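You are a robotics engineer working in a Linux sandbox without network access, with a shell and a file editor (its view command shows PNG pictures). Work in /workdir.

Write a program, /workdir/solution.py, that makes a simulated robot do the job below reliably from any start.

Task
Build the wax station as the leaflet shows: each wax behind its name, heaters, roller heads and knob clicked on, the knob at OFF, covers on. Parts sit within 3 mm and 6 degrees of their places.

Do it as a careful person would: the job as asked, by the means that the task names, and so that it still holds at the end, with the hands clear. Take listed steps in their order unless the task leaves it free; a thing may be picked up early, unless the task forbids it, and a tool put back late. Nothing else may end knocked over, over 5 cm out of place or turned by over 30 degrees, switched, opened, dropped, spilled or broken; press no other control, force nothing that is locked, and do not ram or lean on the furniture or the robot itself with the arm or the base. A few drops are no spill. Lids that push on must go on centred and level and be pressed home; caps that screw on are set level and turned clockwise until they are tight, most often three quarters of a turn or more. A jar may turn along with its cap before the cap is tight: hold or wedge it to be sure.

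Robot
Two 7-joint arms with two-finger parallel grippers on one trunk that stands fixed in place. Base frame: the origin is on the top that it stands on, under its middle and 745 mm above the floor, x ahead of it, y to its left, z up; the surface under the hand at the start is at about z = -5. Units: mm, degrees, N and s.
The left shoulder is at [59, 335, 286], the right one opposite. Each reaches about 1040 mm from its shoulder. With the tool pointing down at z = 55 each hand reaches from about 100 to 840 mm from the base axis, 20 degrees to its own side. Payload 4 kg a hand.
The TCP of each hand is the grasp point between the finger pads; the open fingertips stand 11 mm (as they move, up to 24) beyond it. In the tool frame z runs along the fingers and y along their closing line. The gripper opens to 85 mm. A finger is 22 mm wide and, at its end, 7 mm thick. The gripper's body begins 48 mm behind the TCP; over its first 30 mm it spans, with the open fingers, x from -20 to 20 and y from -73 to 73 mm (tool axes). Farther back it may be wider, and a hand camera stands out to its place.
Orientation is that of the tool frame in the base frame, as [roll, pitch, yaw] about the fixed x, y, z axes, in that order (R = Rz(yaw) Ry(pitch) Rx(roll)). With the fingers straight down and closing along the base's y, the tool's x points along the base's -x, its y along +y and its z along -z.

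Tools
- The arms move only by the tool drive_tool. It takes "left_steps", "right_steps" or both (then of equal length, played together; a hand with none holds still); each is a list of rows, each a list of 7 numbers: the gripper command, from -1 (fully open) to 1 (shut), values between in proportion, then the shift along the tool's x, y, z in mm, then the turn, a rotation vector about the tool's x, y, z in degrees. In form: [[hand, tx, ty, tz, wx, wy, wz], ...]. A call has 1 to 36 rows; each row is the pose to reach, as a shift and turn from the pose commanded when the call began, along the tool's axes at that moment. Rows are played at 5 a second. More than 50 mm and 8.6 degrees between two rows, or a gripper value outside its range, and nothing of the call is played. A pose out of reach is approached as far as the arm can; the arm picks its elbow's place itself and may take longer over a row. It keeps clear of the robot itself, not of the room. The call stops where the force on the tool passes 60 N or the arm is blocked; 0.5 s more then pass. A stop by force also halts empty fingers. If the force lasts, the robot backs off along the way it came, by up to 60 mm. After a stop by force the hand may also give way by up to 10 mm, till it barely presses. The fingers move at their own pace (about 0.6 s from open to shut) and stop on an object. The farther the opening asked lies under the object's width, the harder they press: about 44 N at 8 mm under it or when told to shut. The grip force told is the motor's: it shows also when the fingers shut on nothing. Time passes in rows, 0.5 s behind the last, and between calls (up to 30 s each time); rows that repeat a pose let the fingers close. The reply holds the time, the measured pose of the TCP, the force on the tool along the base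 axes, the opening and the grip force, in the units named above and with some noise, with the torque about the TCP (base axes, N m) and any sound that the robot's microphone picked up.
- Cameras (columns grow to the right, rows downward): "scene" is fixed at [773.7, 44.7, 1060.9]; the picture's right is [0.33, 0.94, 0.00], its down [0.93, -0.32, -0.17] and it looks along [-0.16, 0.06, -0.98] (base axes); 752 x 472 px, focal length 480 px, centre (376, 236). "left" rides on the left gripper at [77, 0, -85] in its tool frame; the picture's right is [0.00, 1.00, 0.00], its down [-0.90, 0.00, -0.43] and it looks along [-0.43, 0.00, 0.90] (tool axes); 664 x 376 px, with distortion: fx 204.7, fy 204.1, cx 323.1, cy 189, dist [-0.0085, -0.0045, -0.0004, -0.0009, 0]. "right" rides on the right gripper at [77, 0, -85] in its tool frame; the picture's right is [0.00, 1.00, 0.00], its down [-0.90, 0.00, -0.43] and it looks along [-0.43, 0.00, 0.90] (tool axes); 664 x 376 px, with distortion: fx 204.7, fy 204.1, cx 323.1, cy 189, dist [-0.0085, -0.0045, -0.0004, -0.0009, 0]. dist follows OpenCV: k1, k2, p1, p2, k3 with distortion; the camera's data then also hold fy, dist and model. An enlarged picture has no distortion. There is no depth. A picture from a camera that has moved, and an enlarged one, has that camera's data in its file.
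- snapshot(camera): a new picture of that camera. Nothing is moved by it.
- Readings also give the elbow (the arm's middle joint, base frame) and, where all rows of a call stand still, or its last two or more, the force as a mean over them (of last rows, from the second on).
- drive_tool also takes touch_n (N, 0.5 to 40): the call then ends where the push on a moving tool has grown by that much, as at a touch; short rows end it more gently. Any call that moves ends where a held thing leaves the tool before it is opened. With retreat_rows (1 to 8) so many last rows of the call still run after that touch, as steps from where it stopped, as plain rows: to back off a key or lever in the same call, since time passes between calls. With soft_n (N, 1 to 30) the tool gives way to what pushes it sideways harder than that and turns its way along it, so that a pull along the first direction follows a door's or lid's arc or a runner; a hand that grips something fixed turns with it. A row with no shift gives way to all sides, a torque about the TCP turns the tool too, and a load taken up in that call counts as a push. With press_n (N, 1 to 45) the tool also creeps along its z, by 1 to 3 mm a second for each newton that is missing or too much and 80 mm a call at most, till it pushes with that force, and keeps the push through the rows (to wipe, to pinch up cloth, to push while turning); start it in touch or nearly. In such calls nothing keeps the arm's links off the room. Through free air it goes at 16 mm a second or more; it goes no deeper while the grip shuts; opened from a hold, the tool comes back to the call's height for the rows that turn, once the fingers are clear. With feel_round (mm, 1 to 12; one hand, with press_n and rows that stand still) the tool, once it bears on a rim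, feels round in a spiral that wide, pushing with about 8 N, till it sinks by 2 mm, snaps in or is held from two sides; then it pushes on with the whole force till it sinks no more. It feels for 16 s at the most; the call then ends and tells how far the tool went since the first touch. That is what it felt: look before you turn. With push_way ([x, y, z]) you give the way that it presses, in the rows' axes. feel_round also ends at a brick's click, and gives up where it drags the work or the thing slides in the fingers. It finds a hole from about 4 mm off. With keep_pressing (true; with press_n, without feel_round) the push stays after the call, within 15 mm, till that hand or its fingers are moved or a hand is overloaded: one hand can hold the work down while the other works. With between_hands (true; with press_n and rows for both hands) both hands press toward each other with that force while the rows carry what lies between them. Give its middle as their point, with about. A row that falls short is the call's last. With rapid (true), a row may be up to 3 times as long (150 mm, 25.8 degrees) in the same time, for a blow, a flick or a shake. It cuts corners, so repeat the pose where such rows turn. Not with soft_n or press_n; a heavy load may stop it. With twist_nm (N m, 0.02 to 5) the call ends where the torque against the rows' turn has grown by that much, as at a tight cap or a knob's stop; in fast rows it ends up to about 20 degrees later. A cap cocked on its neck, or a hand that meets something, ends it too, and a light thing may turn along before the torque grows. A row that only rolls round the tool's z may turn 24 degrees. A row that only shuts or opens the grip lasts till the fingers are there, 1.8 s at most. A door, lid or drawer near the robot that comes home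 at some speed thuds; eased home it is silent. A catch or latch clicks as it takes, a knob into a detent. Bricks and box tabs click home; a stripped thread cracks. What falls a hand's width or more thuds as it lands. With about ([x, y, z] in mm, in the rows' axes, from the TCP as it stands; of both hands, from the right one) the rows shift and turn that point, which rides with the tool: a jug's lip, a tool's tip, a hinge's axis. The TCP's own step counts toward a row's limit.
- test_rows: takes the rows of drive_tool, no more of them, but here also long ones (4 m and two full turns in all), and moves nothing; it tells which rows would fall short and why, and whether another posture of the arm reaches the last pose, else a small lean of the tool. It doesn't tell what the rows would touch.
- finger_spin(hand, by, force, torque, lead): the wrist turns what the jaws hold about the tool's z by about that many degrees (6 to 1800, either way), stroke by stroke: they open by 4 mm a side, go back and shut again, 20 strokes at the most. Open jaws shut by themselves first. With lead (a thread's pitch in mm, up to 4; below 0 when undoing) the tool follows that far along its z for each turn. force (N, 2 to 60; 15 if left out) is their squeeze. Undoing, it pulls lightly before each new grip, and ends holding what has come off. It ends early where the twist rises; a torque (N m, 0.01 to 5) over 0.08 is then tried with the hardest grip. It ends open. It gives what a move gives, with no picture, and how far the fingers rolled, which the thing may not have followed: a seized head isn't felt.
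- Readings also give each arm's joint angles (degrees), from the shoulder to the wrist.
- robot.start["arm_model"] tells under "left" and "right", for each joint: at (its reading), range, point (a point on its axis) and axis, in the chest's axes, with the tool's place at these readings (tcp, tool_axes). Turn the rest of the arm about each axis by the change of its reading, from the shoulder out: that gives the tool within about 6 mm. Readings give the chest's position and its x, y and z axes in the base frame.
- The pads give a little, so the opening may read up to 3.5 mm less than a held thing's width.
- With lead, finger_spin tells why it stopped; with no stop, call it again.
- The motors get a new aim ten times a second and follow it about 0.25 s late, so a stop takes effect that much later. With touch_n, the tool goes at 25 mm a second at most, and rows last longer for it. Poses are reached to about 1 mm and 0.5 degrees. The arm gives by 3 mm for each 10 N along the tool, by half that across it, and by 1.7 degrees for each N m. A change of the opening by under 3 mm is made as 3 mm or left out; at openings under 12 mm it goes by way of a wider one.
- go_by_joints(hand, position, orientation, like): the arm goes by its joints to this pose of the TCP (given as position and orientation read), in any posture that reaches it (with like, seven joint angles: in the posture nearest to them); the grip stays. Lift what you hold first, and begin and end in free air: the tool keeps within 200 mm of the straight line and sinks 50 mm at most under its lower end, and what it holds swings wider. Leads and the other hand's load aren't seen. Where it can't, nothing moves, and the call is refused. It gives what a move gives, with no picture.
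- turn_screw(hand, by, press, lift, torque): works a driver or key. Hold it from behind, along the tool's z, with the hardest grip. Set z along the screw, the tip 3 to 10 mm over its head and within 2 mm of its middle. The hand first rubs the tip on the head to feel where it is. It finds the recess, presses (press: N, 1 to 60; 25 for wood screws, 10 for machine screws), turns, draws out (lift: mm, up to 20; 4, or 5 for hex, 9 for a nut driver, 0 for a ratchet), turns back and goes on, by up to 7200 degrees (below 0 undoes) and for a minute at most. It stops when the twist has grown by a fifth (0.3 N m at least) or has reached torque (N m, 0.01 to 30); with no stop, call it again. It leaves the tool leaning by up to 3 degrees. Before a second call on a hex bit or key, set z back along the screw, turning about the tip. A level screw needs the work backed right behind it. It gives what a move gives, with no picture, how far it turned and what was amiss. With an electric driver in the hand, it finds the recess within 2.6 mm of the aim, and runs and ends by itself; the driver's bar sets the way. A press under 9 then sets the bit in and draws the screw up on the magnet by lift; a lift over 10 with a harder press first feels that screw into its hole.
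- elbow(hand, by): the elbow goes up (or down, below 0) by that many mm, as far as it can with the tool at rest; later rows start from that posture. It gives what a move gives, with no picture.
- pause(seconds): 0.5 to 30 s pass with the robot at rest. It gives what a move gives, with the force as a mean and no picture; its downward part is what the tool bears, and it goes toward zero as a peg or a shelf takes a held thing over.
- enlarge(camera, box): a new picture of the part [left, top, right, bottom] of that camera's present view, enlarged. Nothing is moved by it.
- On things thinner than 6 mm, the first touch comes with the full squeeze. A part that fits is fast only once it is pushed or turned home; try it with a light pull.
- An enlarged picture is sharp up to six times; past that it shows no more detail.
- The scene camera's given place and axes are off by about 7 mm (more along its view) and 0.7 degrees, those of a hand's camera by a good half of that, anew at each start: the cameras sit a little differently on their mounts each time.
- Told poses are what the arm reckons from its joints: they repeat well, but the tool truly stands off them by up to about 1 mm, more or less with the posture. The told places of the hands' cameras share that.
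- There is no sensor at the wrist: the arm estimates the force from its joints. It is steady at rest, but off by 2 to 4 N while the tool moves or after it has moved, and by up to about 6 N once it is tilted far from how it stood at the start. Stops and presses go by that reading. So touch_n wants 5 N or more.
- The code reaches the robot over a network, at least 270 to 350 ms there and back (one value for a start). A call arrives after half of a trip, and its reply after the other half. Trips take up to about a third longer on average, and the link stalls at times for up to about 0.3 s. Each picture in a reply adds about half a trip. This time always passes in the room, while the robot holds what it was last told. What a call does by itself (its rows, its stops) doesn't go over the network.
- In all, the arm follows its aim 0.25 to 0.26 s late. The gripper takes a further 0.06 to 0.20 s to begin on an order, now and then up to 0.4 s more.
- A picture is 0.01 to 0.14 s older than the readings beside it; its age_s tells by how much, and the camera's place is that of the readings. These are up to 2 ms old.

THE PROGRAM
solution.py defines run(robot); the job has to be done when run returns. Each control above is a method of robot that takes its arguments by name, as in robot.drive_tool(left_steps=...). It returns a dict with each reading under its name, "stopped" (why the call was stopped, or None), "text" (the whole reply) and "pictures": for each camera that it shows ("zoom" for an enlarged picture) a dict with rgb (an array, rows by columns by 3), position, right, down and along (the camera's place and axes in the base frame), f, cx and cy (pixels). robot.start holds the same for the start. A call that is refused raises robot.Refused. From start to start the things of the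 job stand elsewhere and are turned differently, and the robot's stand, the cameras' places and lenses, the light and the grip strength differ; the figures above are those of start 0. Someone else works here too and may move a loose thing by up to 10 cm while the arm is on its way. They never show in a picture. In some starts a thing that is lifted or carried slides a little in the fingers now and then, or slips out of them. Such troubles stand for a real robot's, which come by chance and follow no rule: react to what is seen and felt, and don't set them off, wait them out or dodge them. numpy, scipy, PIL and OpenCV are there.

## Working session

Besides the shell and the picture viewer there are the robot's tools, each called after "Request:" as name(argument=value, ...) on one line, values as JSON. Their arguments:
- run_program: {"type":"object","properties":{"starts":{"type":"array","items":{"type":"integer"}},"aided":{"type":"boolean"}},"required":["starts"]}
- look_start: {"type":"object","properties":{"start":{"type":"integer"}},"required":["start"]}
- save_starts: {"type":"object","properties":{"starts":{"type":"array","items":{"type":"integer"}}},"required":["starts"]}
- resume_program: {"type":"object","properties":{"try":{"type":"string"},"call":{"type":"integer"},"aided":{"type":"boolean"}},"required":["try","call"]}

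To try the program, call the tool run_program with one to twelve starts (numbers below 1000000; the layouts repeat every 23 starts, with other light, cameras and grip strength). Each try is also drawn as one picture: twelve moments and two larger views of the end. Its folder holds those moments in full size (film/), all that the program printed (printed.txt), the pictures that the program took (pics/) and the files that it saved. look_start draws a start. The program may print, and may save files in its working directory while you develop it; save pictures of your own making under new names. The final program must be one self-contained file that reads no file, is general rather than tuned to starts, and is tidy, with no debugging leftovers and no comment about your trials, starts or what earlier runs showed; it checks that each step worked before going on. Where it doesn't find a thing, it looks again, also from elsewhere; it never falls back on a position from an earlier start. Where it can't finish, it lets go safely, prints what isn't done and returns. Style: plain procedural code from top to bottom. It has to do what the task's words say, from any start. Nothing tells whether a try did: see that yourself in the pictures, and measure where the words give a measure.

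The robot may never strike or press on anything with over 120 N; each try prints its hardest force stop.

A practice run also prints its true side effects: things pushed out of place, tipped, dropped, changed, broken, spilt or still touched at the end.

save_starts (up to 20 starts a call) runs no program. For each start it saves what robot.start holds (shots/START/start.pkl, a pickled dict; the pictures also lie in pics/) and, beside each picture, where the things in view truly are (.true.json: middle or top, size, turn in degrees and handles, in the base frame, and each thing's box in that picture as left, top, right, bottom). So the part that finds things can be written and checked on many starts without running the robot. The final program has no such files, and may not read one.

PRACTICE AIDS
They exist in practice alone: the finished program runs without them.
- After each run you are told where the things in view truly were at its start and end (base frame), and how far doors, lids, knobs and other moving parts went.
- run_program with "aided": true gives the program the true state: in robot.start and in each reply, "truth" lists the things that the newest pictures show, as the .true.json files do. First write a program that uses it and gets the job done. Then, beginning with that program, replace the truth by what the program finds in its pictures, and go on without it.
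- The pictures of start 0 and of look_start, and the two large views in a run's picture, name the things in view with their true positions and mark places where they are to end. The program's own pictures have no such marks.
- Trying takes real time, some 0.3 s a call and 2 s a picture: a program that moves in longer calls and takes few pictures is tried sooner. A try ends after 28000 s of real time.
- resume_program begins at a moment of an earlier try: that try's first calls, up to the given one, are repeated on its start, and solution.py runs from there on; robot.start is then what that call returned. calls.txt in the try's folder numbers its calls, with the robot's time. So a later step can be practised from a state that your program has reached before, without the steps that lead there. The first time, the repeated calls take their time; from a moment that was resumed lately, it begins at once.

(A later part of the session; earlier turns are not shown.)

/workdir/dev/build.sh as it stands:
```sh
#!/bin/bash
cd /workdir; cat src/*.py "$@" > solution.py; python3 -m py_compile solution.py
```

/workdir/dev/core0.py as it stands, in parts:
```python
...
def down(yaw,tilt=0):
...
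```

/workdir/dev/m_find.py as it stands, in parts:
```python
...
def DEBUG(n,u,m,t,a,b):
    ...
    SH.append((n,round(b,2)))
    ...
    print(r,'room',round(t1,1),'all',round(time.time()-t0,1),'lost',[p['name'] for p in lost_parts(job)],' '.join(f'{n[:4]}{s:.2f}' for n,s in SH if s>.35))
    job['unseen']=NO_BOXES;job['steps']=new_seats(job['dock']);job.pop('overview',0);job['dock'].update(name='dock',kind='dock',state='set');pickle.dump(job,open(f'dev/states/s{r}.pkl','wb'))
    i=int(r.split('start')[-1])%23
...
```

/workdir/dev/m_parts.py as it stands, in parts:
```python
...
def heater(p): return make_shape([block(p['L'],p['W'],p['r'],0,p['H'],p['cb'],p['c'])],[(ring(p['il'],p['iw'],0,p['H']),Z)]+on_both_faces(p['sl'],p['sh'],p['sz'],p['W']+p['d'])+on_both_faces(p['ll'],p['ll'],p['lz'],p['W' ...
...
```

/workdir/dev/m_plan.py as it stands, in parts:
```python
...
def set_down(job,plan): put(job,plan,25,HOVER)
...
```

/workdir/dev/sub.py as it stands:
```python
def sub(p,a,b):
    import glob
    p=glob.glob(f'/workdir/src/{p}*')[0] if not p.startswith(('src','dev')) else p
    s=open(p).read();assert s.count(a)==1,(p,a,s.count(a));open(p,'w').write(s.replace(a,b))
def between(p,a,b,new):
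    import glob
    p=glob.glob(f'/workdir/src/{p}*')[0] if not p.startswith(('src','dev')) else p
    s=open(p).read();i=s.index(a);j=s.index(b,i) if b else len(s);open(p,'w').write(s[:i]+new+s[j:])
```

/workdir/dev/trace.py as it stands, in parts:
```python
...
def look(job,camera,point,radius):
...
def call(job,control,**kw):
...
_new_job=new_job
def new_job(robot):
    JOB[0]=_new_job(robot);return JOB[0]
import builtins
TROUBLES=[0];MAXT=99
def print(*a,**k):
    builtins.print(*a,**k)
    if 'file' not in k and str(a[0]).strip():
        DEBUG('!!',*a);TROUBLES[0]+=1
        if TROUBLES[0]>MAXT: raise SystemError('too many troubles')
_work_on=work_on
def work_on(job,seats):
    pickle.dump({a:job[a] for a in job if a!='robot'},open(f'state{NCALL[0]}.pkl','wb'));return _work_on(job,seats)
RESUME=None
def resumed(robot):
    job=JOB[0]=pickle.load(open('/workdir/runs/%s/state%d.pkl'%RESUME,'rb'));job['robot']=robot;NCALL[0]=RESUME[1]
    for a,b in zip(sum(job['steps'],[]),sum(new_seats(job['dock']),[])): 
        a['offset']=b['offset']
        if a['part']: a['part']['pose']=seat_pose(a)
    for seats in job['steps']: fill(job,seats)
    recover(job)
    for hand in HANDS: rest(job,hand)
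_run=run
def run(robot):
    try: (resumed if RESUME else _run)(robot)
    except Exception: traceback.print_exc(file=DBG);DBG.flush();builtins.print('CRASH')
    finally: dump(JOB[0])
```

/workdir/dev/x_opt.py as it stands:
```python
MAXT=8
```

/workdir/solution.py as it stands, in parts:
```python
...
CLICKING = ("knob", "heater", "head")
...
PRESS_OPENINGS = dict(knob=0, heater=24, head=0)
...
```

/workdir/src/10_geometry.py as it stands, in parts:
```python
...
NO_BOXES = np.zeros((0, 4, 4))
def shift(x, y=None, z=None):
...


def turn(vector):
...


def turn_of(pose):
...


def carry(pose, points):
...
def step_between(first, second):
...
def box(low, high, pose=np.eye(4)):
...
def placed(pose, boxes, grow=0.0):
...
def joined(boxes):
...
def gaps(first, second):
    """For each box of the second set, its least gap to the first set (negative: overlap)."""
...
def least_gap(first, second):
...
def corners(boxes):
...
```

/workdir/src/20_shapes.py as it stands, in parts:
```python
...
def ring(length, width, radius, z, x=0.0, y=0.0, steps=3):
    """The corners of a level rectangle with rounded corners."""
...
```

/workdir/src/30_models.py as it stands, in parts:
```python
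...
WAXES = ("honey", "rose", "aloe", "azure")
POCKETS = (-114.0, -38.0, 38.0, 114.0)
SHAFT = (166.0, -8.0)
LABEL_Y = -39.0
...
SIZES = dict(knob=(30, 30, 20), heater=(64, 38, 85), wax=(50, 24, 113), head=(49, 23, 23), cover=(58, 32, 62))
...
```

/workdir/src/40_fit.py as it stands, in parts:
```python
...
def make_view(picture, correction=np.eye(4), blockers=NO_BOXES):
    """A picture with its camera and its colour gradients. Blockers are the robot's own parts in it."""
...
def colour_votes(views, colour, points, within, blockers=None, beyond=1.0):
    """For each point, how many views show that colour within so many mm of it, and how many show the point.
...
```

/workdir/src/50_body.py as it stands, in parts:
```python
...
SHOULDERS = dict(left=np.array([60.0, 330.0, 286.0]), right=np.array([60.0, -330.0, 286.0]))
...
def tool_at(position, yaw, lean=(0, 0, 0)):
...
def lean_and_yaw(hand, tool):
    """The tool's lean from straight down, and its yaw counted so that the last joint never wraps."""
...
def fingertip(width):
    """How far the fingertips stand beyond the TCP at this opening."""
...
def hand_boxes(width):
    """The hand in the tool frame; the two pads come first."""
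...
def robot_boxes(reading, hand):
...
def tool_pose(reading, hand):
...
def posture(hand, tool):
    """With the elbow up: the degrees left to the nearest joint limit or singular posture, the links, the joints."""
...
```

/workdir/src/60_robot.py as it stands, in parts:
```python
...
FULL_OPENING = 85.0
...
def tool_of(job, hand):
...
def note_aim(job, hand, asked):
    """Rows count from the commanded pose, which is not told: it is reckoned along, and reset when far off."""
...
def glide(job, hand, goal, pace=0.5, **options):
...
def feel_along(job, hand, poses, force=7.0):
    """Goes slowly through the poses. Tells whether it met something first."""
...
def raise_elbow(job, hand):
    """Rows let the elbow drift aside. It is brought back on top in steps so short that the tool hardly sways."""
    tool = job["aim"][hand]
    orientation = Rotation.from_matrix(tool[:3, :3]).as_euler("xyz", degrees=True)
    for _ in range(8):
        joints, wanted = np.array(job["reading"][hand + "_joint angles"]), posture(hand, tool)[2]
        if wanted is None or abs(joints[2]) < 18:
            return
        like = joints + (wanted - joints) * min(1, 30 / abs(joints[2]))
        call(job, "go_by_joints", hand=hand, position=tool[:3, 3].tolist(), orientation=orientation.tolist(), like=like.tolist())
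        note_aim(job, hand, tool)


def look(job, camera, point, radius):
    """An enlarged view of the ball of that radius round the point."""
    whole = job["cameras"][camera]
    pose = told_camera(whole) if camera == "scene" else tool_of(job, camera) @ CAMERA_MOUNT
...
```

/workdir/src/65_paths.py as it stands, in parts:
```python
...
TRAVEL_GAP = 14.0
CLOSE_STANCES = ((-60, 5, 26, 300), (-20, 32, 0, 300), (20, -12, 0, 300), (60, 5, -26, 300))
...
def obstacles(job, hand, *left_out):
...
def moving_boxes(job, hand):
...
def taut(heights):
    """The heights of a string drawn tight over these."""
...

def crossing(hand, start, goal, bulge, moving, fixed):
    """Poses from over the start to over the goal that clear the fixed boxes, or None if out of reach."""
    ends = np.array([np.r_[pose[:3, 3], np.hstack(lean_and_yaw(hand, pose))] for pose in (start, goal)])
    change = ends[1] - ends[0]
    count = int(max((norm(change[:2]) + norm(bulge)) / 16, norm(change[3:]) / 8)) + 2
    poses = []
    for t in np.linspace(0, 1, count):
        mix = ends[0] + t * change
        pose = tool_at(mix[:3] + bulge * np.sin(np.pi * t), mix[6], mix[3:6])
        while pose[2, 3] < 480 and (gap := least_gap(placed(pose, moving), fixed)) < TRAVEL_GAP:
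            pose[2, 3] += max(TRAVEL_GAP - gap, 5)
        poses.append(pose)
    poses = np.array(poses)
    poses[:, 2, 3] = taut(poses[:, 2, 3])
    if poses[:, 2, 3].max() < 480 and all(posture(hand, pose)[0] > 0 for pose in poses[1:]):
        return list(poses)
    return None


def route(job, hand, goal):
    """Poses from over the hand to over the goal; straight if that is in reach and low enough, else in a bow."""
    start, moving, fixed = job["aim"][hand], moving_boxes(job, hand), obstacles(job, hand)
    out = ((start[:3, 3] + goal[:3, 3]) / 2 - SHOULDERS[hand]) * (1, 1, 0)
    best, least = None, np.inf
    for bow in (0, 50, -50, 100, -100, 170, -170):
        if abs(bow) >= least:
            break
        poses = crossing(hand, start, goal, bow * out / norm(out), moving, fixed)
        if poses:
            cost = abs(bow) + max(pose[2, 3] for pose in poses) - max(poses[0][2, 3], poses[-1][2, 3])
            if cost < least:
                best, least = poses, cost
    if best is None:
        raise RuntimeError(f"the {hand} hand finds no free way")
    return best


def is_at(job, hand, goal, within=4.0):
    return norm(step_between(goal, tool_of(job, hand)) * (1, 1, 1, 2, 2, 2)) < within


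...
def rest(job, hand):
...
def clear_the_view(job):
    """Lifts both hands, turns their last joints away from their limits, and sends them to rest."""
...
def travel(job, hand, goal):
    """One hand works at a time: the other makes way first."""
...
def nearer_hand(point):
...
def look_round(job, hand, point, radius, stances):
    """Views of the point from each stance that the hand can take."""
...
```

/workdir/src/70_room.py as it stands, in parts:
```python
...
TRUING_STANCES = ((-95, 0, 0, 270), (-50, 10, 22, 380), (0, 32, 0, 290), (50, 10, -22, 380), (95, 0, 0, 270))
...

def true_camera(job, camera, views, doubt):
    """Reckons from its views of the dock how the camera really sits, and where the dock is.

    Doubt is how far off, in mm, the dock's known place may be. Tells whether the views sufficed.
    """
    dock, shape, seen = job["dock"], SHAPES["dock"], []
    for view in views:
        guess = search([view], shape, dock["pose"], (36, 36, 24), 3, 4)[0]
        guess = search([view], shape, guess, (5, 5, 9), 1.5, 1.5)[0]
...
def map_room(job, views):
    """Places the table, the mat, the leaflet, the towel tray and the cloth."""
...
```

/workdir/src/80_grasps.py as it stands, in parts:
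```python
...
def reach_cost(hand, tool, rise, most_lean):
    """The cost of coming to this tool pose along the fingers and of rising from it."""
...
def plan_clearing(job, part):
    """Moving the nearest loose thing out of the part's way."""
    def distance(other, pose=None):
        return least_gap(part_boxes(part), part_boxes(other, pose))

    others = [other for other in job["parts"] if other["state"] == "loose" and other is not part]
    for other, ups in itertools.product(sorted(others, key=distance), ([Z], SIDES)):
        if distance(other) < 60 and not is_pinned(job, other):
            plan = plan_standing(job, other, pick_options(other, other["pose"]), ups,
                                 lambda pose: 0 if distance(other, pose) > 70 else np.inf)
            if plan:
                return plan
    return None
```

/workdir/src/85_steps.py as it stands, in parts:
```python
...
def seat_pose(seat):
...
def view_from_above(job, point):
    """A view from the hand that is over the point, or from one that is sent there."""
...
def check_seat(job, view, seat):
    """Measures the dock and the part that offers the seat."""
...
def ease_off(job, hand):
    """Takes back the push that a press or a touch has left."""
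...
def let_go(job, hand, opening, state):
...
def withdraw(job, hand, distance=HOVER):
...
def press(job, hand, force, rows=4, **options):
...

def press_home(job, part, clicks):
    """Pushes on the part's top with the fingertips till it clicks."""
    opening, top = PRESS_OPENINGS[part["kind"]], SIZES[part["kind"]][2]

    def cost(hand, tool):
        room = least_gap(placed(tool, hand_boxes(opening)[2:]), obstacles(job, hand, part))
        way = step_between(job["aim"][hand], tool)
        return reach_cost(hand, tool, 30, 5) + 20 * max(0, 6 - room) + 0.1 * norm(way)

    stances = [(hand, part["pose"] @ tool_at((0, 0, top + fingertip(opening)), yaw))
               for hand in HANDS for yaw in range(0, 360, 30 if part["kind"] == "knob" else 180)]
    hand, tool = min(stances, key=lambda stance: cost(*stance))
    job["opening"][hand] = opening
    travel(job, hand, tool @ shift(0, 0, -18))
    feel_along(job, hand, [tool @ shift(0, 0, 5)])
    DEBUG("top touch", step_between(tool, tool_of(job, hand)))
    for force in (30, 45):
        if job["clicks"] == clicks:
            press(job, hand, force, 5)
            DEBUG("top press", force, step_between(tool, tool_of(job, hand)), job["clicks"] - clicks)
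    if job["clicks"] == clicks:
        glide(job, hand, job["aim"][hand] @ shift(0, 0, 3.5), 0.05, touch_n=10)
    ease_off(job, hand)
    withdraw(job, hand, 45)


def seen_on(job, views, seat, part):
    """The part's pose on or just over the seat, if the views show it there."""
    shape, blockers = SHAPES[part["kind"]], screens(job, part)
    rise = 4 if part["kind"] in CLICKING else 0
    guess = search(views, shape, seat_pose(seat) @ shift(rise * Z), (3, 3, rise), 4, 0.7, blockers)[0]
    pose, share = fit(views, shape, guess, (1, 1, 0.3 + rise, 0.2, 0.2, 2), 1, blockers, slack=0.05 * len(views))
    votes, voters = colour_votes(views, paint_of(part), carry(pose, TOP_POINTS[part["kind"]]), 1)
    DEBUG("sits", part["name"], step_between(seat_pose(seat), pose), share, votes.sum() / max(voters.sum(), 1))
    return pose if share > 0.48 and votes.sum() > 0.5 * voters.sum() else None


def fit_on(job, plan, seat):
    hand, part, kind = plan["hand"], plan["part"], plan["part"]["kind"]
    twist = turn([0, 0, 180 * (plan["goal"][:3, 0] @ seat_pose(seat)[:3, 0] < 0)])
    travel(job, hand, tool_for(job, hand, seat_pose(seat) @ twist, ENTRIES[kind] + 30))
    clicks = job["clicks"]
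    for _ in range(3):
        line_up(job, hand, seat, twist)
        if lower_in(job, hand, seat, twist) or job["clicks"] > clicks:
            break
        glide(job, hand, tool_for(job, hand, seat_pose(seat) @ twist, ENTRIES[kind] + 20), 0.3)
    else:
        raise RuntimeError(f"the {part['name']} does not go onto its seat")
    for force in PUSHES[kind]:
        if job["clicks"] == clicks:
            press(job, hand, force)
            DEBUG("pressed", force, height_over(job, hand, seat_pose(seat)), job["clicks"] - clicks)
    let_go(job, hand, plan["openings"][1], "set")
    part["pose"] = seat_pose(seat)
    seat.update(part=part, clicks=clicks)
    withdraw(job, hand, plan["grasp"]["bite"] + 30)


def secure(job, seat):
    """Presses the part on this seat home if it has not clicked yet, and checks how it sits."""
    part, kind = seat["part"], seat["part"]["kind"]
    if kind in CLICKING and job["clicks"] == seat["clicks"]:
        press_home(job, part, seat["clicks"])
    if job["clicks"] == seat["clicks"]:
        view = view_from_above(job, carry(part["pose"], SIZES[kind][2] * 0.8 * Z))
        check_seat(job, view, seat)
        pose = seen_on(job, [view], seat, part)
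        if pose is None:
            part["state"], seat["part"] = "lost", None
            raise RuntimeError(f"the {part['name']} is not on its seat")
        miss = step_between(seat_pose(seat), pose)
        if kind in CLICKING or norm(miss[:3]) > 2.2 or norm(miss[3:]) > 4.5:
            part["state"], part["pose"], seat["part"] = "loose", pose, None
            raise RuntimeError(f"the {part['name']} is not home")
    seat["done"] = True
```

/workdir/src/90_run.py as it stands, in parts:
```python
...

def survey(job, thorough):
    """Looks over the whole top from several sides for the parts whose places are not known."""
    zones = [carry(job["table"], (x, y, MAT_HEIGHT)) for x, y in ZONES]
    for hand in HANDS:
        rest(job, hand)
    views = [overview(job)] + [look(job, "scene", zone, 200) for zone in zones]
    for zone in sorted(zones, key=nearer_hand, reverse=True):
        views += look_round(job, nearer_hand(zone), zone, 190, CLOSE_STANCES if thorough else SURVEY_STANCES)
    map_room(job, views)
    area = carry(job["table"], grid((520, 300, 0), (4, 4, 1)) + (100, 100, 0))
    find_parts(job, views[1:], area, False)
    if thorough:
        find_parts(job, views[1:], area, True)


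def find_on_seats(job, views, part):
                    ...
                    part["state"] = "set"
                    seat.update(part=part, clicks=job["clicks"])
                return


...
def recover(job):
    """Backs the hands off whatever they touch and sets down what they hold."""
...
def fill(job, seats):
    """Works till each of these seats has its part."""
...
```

View /workdir/pics/a.png

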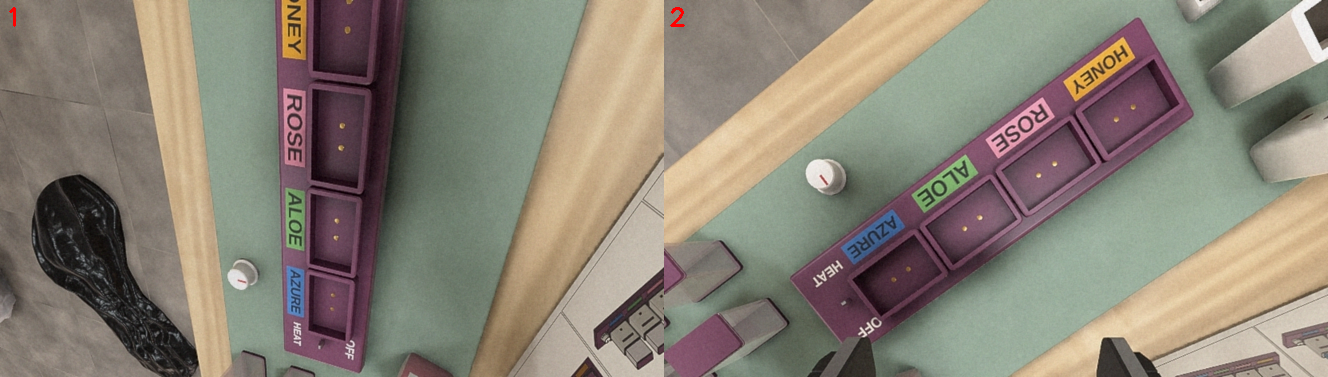

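```bash
cd /workdir && cat > /tmp/e.py <<'E'
exec(open('dev/sub.py').read())
between('65','def crossing(','def is_at(','''def crossing(hand, start, goal, bulge, moving, fixed):
    """Poses from over the start to over the goal that clear the fixed boxes, or None if out of reach.

    Tall things that an end lies close to may be passed as closely.
    """
    at_ends = np.minimum(gaps(placed(start, moving), fixed), gaps(placed(goal, moving), fixed))
    tall = corners(fixed)[:, 2].reshape(-1, 8).max(1) > 280
    margins = np.where(tall, np.clip(at_ends - 1, 1, TRAVEL_GAP), TRAVEL_GAP)
    ends = np.array([np.r_[pose[:3, 3], np.hstack(lean_and_yaw(hand, pose))] for pose in (start, goal)])
    change = ends[1] - ends[0]
    count = int(max((norm(change[:2]) + norm(bulge)) / 16, norm(change[3:]) / 8)) + 2
    poses = []
    for t in np.linspace(0, 1, count):
        mix = ends[0] + t * change
        pose = tool_at(mix[:3] + bulge * np.sin(np.pi * t), mix[6], mix[3:6])
        while pose[2, 3] < 480 and (lack := (margins - gaps(placed(pose, moving), fixed)).max()) > 0:
            pose[2, 3] += max(lack, 5)
        poses.append(pose)
    poses = np.array(poses)
    poses[:, 2, 3] = taut(poses[:, 2, 3])
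    if poses[:, 2, 3].max() < 480 and all(posture(hand, pose)[0] > 0 for pose in poses[1:]):
        return list(poses)
    return None


def route(job, hand, goal):
    """Poses from over the hand to over the goal; straight if that is in reach and low enough, else in a bow.

    A part is not carried out past the table's edge if there is another way.
    """
    start, moving, fixed = job["aim"][hand], moving_boxes(job, hand), obstacles(job, hand)
    out = ((start[:3, 3] + goal[:3, 3]) / 2 - SHOULDERS[hand]) * (1, 1, 0)
    best, least = None, np.inf
    for bow, way in [(0, 0), *itertools.product((50, 100, 170), (0, 180, 90, -90))]:
        if bow >= least:
            break
        poses = crossing(hand, start, goal, carry(turn(way * Z), bow * out / norm(out)), moving, fixed)
        if poses:
            places = np.array(poses)[:, :3, 3]
            cost = bow + places[:, 2].max() - places[[0, -1], 2].max()
            if job["held"][hand]:
                cost += 10 * max(0, -140 - carry(inv(job["table"]), places)[:, 1].min())
            if cost < least:
                best, least = poses, cost
    if best is None:
        raise RuntimeError(f"the {hand} hand finds no free way")
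    return best


''')
sub('60','''        call(job, "go_by_joints", hand=hand, position=tool[:3, 3].tolist(), orientation=orientation.tolist(), like=like.tolist())
        note_aim(job, hand, tool)
''','''        try:
            call(job, "go_by_joints", hand=hand, position=tool[:3, 3].tolist(), orientation=orientation.tolist(),
                 like=like.tolist())
        except RuntimeError:
            return
        note_aim(job, hand, tool)
''')
sub('70','def true_camera(','''def read_labels(dock, views):
    """The waxes' names from pocket to pocket, as the colours of the dock's labels tell them."""
    def votes(wax, x):
        return colour_votes(views, wax, carry(dock["pose"], ring(48, 12, 4, 0.4, x, LABEL_Y)), 1)[0].sum()

    return max(itertools.permutations(WAXES), key=lambda order: sum(map(votes, order, POCKETS)))


def true_camera(''')
between('85','def press_home(','def seen_on(','''def press_home(job, part):
    """Pushes on the part's top with the fingertips. Tells whether it clicked or is all the way down."""
    kind, clicks = part["kind"], job["clicks"]
    opening = PRESS_OPENINGS[kind]

    def cost(hand, tool):
        room = least_gap(placed(tool, hand_boxes(opening)[2:]), obstacles(job, hand, part))
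        way = step_between(job["aim"][hand], tool)
        return reach_cost(hand, tool, 30, 5) + 20 * max(0, 6 - room) + 0.1 * norm(way)

    stances = [(hand, part["pose"] @ tool_at((0, 0, SIZES[kind][2] + fingertip(opening)), yaw))
               for hand in HANDS for yaw in range(0, 360, 30 if kind == "knob" else 180)]
    hand, tool = min(stances, key=lambda stance: cost(*stance))
    job["opening"][hand] = opening
    travel(job, hand, tool @ shift(0, 0, -18))
    feel_along(job, hand, [tool @ shift(0, 0, 5)])
    DEBUG("top touch", step_between(tool, tool_of(job, hand)))
    for force in (30, 45):
        if job["clicks"] == clicks:
            press(job, hand, force, 5)
            DEBUG("top press", force, step_between(tool, tool_of(job, hand)), job["clicks"] - clicks)
    if job["clicks"] == clicks:
        glide(job, hand, job["aim"][hand] @ shift(0, 0, 3.5), 0.05, touch_n=10)
    height = -step_between(tool, tool_of(job, hand))[2]
    ease_off(job, hand)
    withdraw(job, hand, 45)
    return job["clicks"] > clicks or abs(height) < FIRST_STOPS[kind] / 4


''')
sub('85','''    feel_along(job, hand, [tool @ shift(0, 0, 5)])
    DEBUG("top touch", step_between(tool, tool_of(job, hand)))
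''','''    if not feel_along(job, hand, [tool @ shift(0, 0, 6)]):
        withdraw(job, hand, 45)
        return job["clicks"] > clicks
    DEBUG("top touch", step_between(tool, tool_of(job, hand)))
''')
sub('85','seat.update(part=part, clicks=clicks)','seat.update(part=part, done=kind in CLICKING and job["clicks"] > clicks)')
between('85','def secure(',None,'''def secure(job, seat):
    """Presses the part on this seat home if it is one that clicks, or else checks how it sits."""
    part, kind = seat["part"], seat["part"]["kind"]
    if not (kind in CLICKING and press_home(job, part)):
        view = view_from_above(job, carry(part["pose"], SIZES[kind][2] * 0.8 * Z))
        check_seat(job, view, seat)
        pose = seen_on(job, [view], seat, part)
        if pose is None:
            part["state"], seat["part"] = "lost", None
            raise RuntimeError(f"the {part['name']} is not on its seat")
        miss = step_between(seat_pose(seat), pose)
        if kind in ("knob", "heater") or norm(miss[:2]) > 2.2 or norm(miss[3:]) > 4.5:
            part["state"], part["pose"], seat["part"] = "loose", pose, None
        if kind in CLICKING or seat["part"] is None:
            raise RuntimeError(f"the {part['name']} is not home")
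    seat["done"] = True


''')
sub('90','seat.update(part=part, clicks=job["clicks"])','seat["part"] = part')
between('90','def new_job(','def survey(','''def new_job(robot):
    """All that the program knows. Until it has been looked over, the room up to some height counts as filled."""
    names = [f"{wax} wax" for wax in WAXES] + ["heater"] * 4 + ["cover"] * 4 + ["roller head"] * 4 + ["knob"]
    return dict(robot=robot, reading=robot.start, cameras=robot.start["pictures"], clicks=0,
                aim={hand: tool_pose(robot.start, hand) for hand in HANDS},
                opening=dict.fromkeys(HANDS, FULL_OPENING), held=dict.fromkeys(HANDS),
                correction=dict.fromkeys(("scene", *HANDS), np.eye(4)),
                room={}, unseen=box((-500, -1500, -50), (1500, 1500, 260)), steps=new_seats(None, WAXES),
                parts=[dict(name=name, kind=name.split()[-1], state="lost", pose=np.eye(4), doubted=0) for name in names])


def new_seats(dock, labels):
    """The seats in the leaflet's order. Each lies at an offset from the part on an earlier one."""
    def seat(name, place, on, *offset):
        return dict(name=name, place=place, on=on, offset=shift(*offset), part=None, done=False)

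    heaters = [seat("heater", wax, dict(part=dock), x, 0, 0.5) for wax, x in zip(labels, POCKETS)]
    waxes = [seat(f"{heater['place']} wax", heater["place"], heater, 0, 0, 11.5) for heater in heaters]
    heads = [seat("roller head", wax["place"], wax, 0, 0, 105) for wax in waxes]
    covers = [seat("cover", heater["place"], heater, 0, 0, 85) for heater in heaters]
    return [[seat("knob", "off", dict(part=dock), *SHAFT, 0.7)], heaters[::-1], waxes, heads[::-1], covers]


def overview(job):
    for hand in HANDS:
        rest(job, hand)
    body = joined([robot_boxes(job["reading"], hand) for hand in HANDS])
    return make_view(call(job, "snapshot", camera="scene")["pictures"]["scene"], job["correction"]["scene"], body)


def wide_views(job):
    """An overview, then one view after another from the hands high over the top."""
    yield overview(job)
    for point in np.array(list(itertools.product((550, 350), (0, 300, -300), [0]))):
        yield from look_round(job, nearer_hand(point), point, 400, [(0, 10, 0, 480)])


def get_bearings(job):
    """Finds the dock and the room, trues all three cameras and reads the labels."""
    clear_the_view(job)
    pose = next((pose for pose, score in map(find_dock, wide_views(job)) if score > 0.6), None)
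    if pose is None:
        raise RuntimeError("the dock is not to be seen")
    dock = job["dock"] = dict(name="dock", kind="dock", state="set", pose=pose)
    job["parts"].append(dock)
    map_room(job, [overview(job)])
    job["unseen"] = joined([box((-500, -1500, -50), (1500, 1500, 125)), placed(np.eye(4), job["room"]["leaflet"], 20)])
    for hand, doubt in zip(HANDS, (20, 0.7)):
        views = []
        for stances in (TRUING_STANCES, CLOSE_STANCES):
            views += look_round(job, hand, carry(dock["pose"], (18, -10, 0)), 150, stances)
            if true_camera(job, hand, views, doubt):
                break
        else:
            raise RuntimeError(f"the {hand} camera does not show the dock")
    job["steps"] = new_seats(dock, read_labels(dock, views))
    DEBUG([seat["place"] for seat in job["steps"][2]], dock["pose"][:3, 3], turn_of(dock["pose"]))
    rest(job, HANDS[-1])
    true_camera(job, "scene", [look(job, "scene", dock["pose"][:3, 3], 170)], 0.01)
    map_room(job, [overview(job)])


''')
sub('90','''    for hand in HANDS:
        rest(job, hand)
    views = [overview(job)]''','''    views = [overview(job)]''')
sub('90','''            if plan:
                set_down(job, plan)
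        elif''','''            if plan:
                set_down(job, plan)
            elif feel_along(job, hand, [shift(0, 0, -job["aim"][hand][2, 3]) @ job["aim"][hand]]):
                let_go(job, hand, held["grasp"]["span"] + 8, "lost")
                withdraw(job, hand)
        elif''')
between('90','def run(',None,'''def stand_clear(job):
    """Sets down what the hands still hold and takes them out of the way."""
    for _ in range(4):
        try:
            recover(job)
            for hand in HANDS:
                rest(job, hand)
            return
        except RuntimeError as trouble:
            print(f"Trying again, as {trouble}.")


def run(robot):
    job = new_job(robot)
    try:
        get_bearings(job)
        survey(job, False)
        job["unseen"] = NO_BOXES
        for seats in job["steps"]:
            fill(job, seats)
        covers = job["steps"][-1]
        for seat in covers:  # They only rest on the heaters, so each is checked once more at the end.
            seat["done"] = False
        fill(job, covers[::-1])
    except RuntimeError as trouble:
        print(f"Stopped, as {trouble}.")
    stand_clear(job)
    missing = [f"{seat['name']} at {seat['place'].upper()}" for seat in itertools.chain(*job["steps"]) if not seat["done"]]
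    print("Not done: " + ", ".join(missing) + "." if missing else "The wax station is built.")
''')
sub('dev/trace.py',"new_seats(job['dock'])","new_seats(job['dock'],WAXES)")
sub('dev/m_find.py',"new_seats(job['dock'])","new_seats(job['dock'],WAXES)")
E
python3 /tmp/e.py && python3 dev/m_plan.py s17 2>&1 | grep -v "PLAN fit" ; dev/build.sh dev/trace.py dev/x_opt.py
```

```text
/workdir/dev/states/s17.pkl
  PLAN move heater left 64.8 [84, 84] 30 [-80, 80, 62] [-189, 25, -1, 69, -69, -69] 0.6s
  PLAN move heater right 112.5 [84, 84] 30 [-47, -47, -81] [-232, 25, -20, 0, 0, -60] 0.4s
  PLAN move honey wax right 68.8 [70, 70] 19 [-58, 58, 76] [324, 100, -8, 69, -69, -69] 0.6s
  PLAN move honey wax left 126.0 [70, 70] 19 [-35, 35, 85] [268, 50, -20, 0, 0, 90] 1.0s
  PLAN move aloe wax right 79.1 [70, 70] 19 [-80, -80, -62] [261, 100, -8, 69, 69, 69] 0.4s
  PLAN move aloe wax left 127.3 [70, 70] 19 [-35, 35, 85] [318, 50, -20, 0, 0, 90] 0.6s
```

Request:
run_program(starts=[22,17,6])

```text
start 22: the program ran to its end; ended at 1326 s after 690 calls; force stops 0; side effects: none; picture: runs/015_start22/film.png
truly, at the start (base frame, mm): honey wax cartridge middle [418.0, 372.0, 58.0], turned -75.0 degrees; roller cover middle [586.0, 309.0, 33.0], turned 90.0 degrees; rose wax cartridge middle [607.0, 545.0, 19.0], turned 74.0 degrees; roller cover middle [586.0, 401.0, 33.0], turned 90.0 degrees; aloe wax cartridge middle [300.0, 438.0, 50.0], turned 122.0 degrees; roller cover middle [521.0, 309.0, 33.0], turned 90.0 degrees; azure wax cartridge middle [283.0, 265.0, 18.0], turned -72.0 degrees; roller cover middle [525.0, 418.0, 33.0], turned 99.0 degrees; cartridge heater middle [469.0, -187.0, 21.0], turned -15.0 degrees; roller head middle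 [589.0, -181.0, 13.0], turned 90.0 degrees; cartridge heater middle [455.0, -273.0, 44.0], turned 90.0 degrees; roller head middle [590.0, -273.0, 13.0], turned 90.0 degrees; cartridge heater middle [368.0, -167.0, 21.0], turned -103.0 degrees; roller head middle [524.0, -181.0, 13.0], turned 90.0 degrees; cartridge heater middle [380.0, -274.0, 44.0], turned 90.0 degrees; roller head middle [525.0, -273.0, 13.0], turned 90.0 degrees
truly, at the end (base frame, mm): honey wax cartridge middle [484.0, -68.0, 90.0], turned -90.0 degrees; roller cover middle [485.0, 7.0, 138.0], turned 89.0 degrees; rose wax cartridge middle [484.0, 7.0, 90.0], turned 90.0 degrees; roller cover middle [483.0, 160.0, 138.0], turned 90.0 degrees; aloe wax cartridge middle [484.0, 84.0, 90.0], turned 90.0 degrees; roller cover middle [484.0, -69.0, 138.0], turned 90.0 degrees; azure wax cartridge middle [483.0, 160.0, 90.0], turned 90.0 degrees; roller cover middle [483.0, 83.0, 138.0], turned 90.0 degrees; cartridge heater middle [484.0, -68.0, 64.0], turned 90.0 degrees; roller head middle [484.0, -68.0, 150.0], turned 90.0 degrees; cartridge heater middle [483.0, 160.0, 64.0], turned 90.0 degrees; roller head middle [484.0, 7.0, 150.0], turned 90.0 degrees; cartridge heater middle [484.0, 8.0, 64.0], turned 90.0 degrees; roller head middle [484.0, 84.0, 150.0], turned 91.0 degrees; cartridge heater middle [483.0, 84.0, 64.0], turned 90.0 degrees; roller head middle [483.0, 160.0, 150.0], turned 91.0 degrees
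Trying again, as something was moved.
Trying again, as something was moved.
Trying again, as the cover does not go onto its seat.
The wax station is built.

start 17: the program ran to its end; ended at 1276 s after 626 calls; force stops 0; side effects: none; picture: runs/015_start17/film.png
truly, at the start (base frame, mm): honey wax cartridge middle [273.0, 302.0, 18.0], turned -109.0 degrees; roller cover middle [584.0, 275.0, 31.0], turned 91.0 degrees; rose wax cartridge middle [484.0, 472.0, 48.0], turned 9.0 degrees; roller cover middle [592.0, 379.0, 31.0], turned -172.0 degrees; aloe wax cartridge middle [188.0, 337.0, 4.0], turned -109.0 degrees; roller cover middle [519.0, 273.0, 31.0], turned 91.0 degrees; azure wax cartridge middle [304.0, 207.0, 48.0], turned 102.0 degrees; roller cover middle [517.0, 365.0, 31.0], turned 91.0 degrees; cartridge heater middle [460.0, -218.0, 42.0], turned 91.0 degrees; roller head middle [595.0, -215.0, 11.0], turned 91.0 degrees; cartridge heater middle [462.0, -310.0, 42.0], turned 91.0 degrees; roller head middle [607.0, -293.0, 11.0], turned 138.0 degrees; cartridge heater middle [385.0, -220.0, 42.0], turned 91.0 degrees; roller head middle [538.0, -210.0, 11.0], turned -87.0 degrees; cartridge heater middle [376.0, -319.0, 19.0], turned 8.0 degrees; roller head middle [532.0, -309.0, 11.0], turned 91.0 degrees
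truly, at the end (base frame, mm): honey wax cartridge middle [489.0, -104.0, 88.0], turned 91.0 degrees; roller cover middle [487.0, -29.0, 136.0], turned -89.0 degrees; rose wax cartridge middle [487.0, -28.0, 88.0], turned 91.0 degrees; roller cover middle [485.0, 48.0, 136.0], turned -89.0 degrees; aloe wax cartridge middle [486.0, 48.0, 88.0], turned 91.0 degrees; roller cover middle [490.0, -104.0, 136.0], turned -88.0 degrees; azure wax cartridge middle [484.0, 124.0, 88.0], turned 91.0 degrees; roller cover middle [484.0, 124.0, 136.0], turned -89.0 degrees; cartridge heater middle [485.0, 48.0, 62.0], turned 91.0 degrees; roller head middle [487.0, -28.0, 148.0], turned 91.0 degrees; cartridge heater middle [484.0, 124.0, 62.0], turned 91.0 degrees; roller head middle [489.0, -104.0, 148.0], turned 91.0 degrees; cartridge heater middle [487.0, -28.0, 62.0], turned -89.0 degrees; roller head middle [486.0, 48.0, 148.0], turned -89.0 degrees; cartridge heater middle [488.0, -104.0, 62.0], turned -89.0 degrees; roller head middle [484.0, 124.0, 148.0], turned 91.0 degrees
Trying again, as the heater is not where it was.
Trying again, as the aloe wax is not where it was.
The wax station is built.

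start 6: the program ran to its end; ended at 1049 s after 522 calls; force stops 0; side effects: none; picture: runs/015_start6/film.png
truly, at the start (base frame, mm): honey wax cartridge middle [306.0, 64.0, 64.0], turned 1.0 degrees; roller cover middle [485.0, 143.0, 38.0], turned 129.0 degrees; rose wax cartridge middle [323.0, -94.0, 56.0], turned 59.0 degrees; roller cover middle [427.0, 214.0, 38.0], turned 129.0 degrees; aloe wax cartridge middle [213.0, 109.0, 64.0], turned -26.0 degrees; roller cover middle [434.0, 102.0, 38.0], turned 129.0 degrees; azure wax cartridge middle [360.0, 278.0, 56.0], turned 27.0 degrees; roller cover middle [362.0, 169.0, 38.0], turned -91.0 degrees; cartridge heater middle [687.0, -324.0, 50.0], turned 129.0 degrees; roller head middle [792.0, -239.0, 19.0], turned 129.0 degrees; cartridge heater middle [744.0, -395.0, 50.0], turned 129.0 degrees; roller head middle [850.0, -311.0, 19.0], turned 129.0 degrees; cartridge heater middle [628.0, -371.0, 50.0], turned 129.0 degrees; roller head middle [741.0, -280.0, 19.0], turned 129.0 degrees; cartridge heater middle [684.0, -467.0, 26.0], turned 133.0 degrees; roller head middle [799.0, -352.0, 19.0], turned 129.0 degrees
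truly, at the end (base frame, mm): honey wax cartridge middle [641.0, -217.0, 96.0], turned 129.0 degrees; roller cover middle [545.0, -98.0, 144.0], turned 128.0 degrees; rose wax cartridge middle [594.0, -157.0, 96.0], turned 129.0 degrees; roller cover middle [498.0, -39.0, 144.0], turned 128.0 degrees; aloe wax cartridge middle [545.0, -99.0, 96.0], turned -51.0 degrees; roller cover middle [641.0, -217.0, 144.0], turned -51.0 degrees; azure wax cartridge middle [498.0, -39.0, 96.0], turned 129.0 degrees; roller cover middle [593.0, -157.0, 144.0], turned -51.0 degrees; cartridge heater middle [545.0, -98.0, 70.0], turned 129.0 degrees; roller head middle [594.0, -157.0, 156.0], turned -51.0 degrees; cartridge heater middle [593.0, -157.0, 70.0], turned -51.0 degrees; roller head middle [641.0, -217.0, 156.0], turned 129.0 degrees; cartridge heater middle [497.0, -39.0, 70.0], turned 129.0 degrees; roller head middle [498.0, -39.0, 156.0], turned 129.0 degrees; cartridge heater middle [640.0, -217.0, 70.0], turned 129.0 degrees; roller head middle [545.0, -99.0, 156.0], turned -51.0 degrees
Trying again, as the heater slipped out of the fingers.
Trying again, as the rose wax slipped out of the fingers.
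The wax station is built.
```

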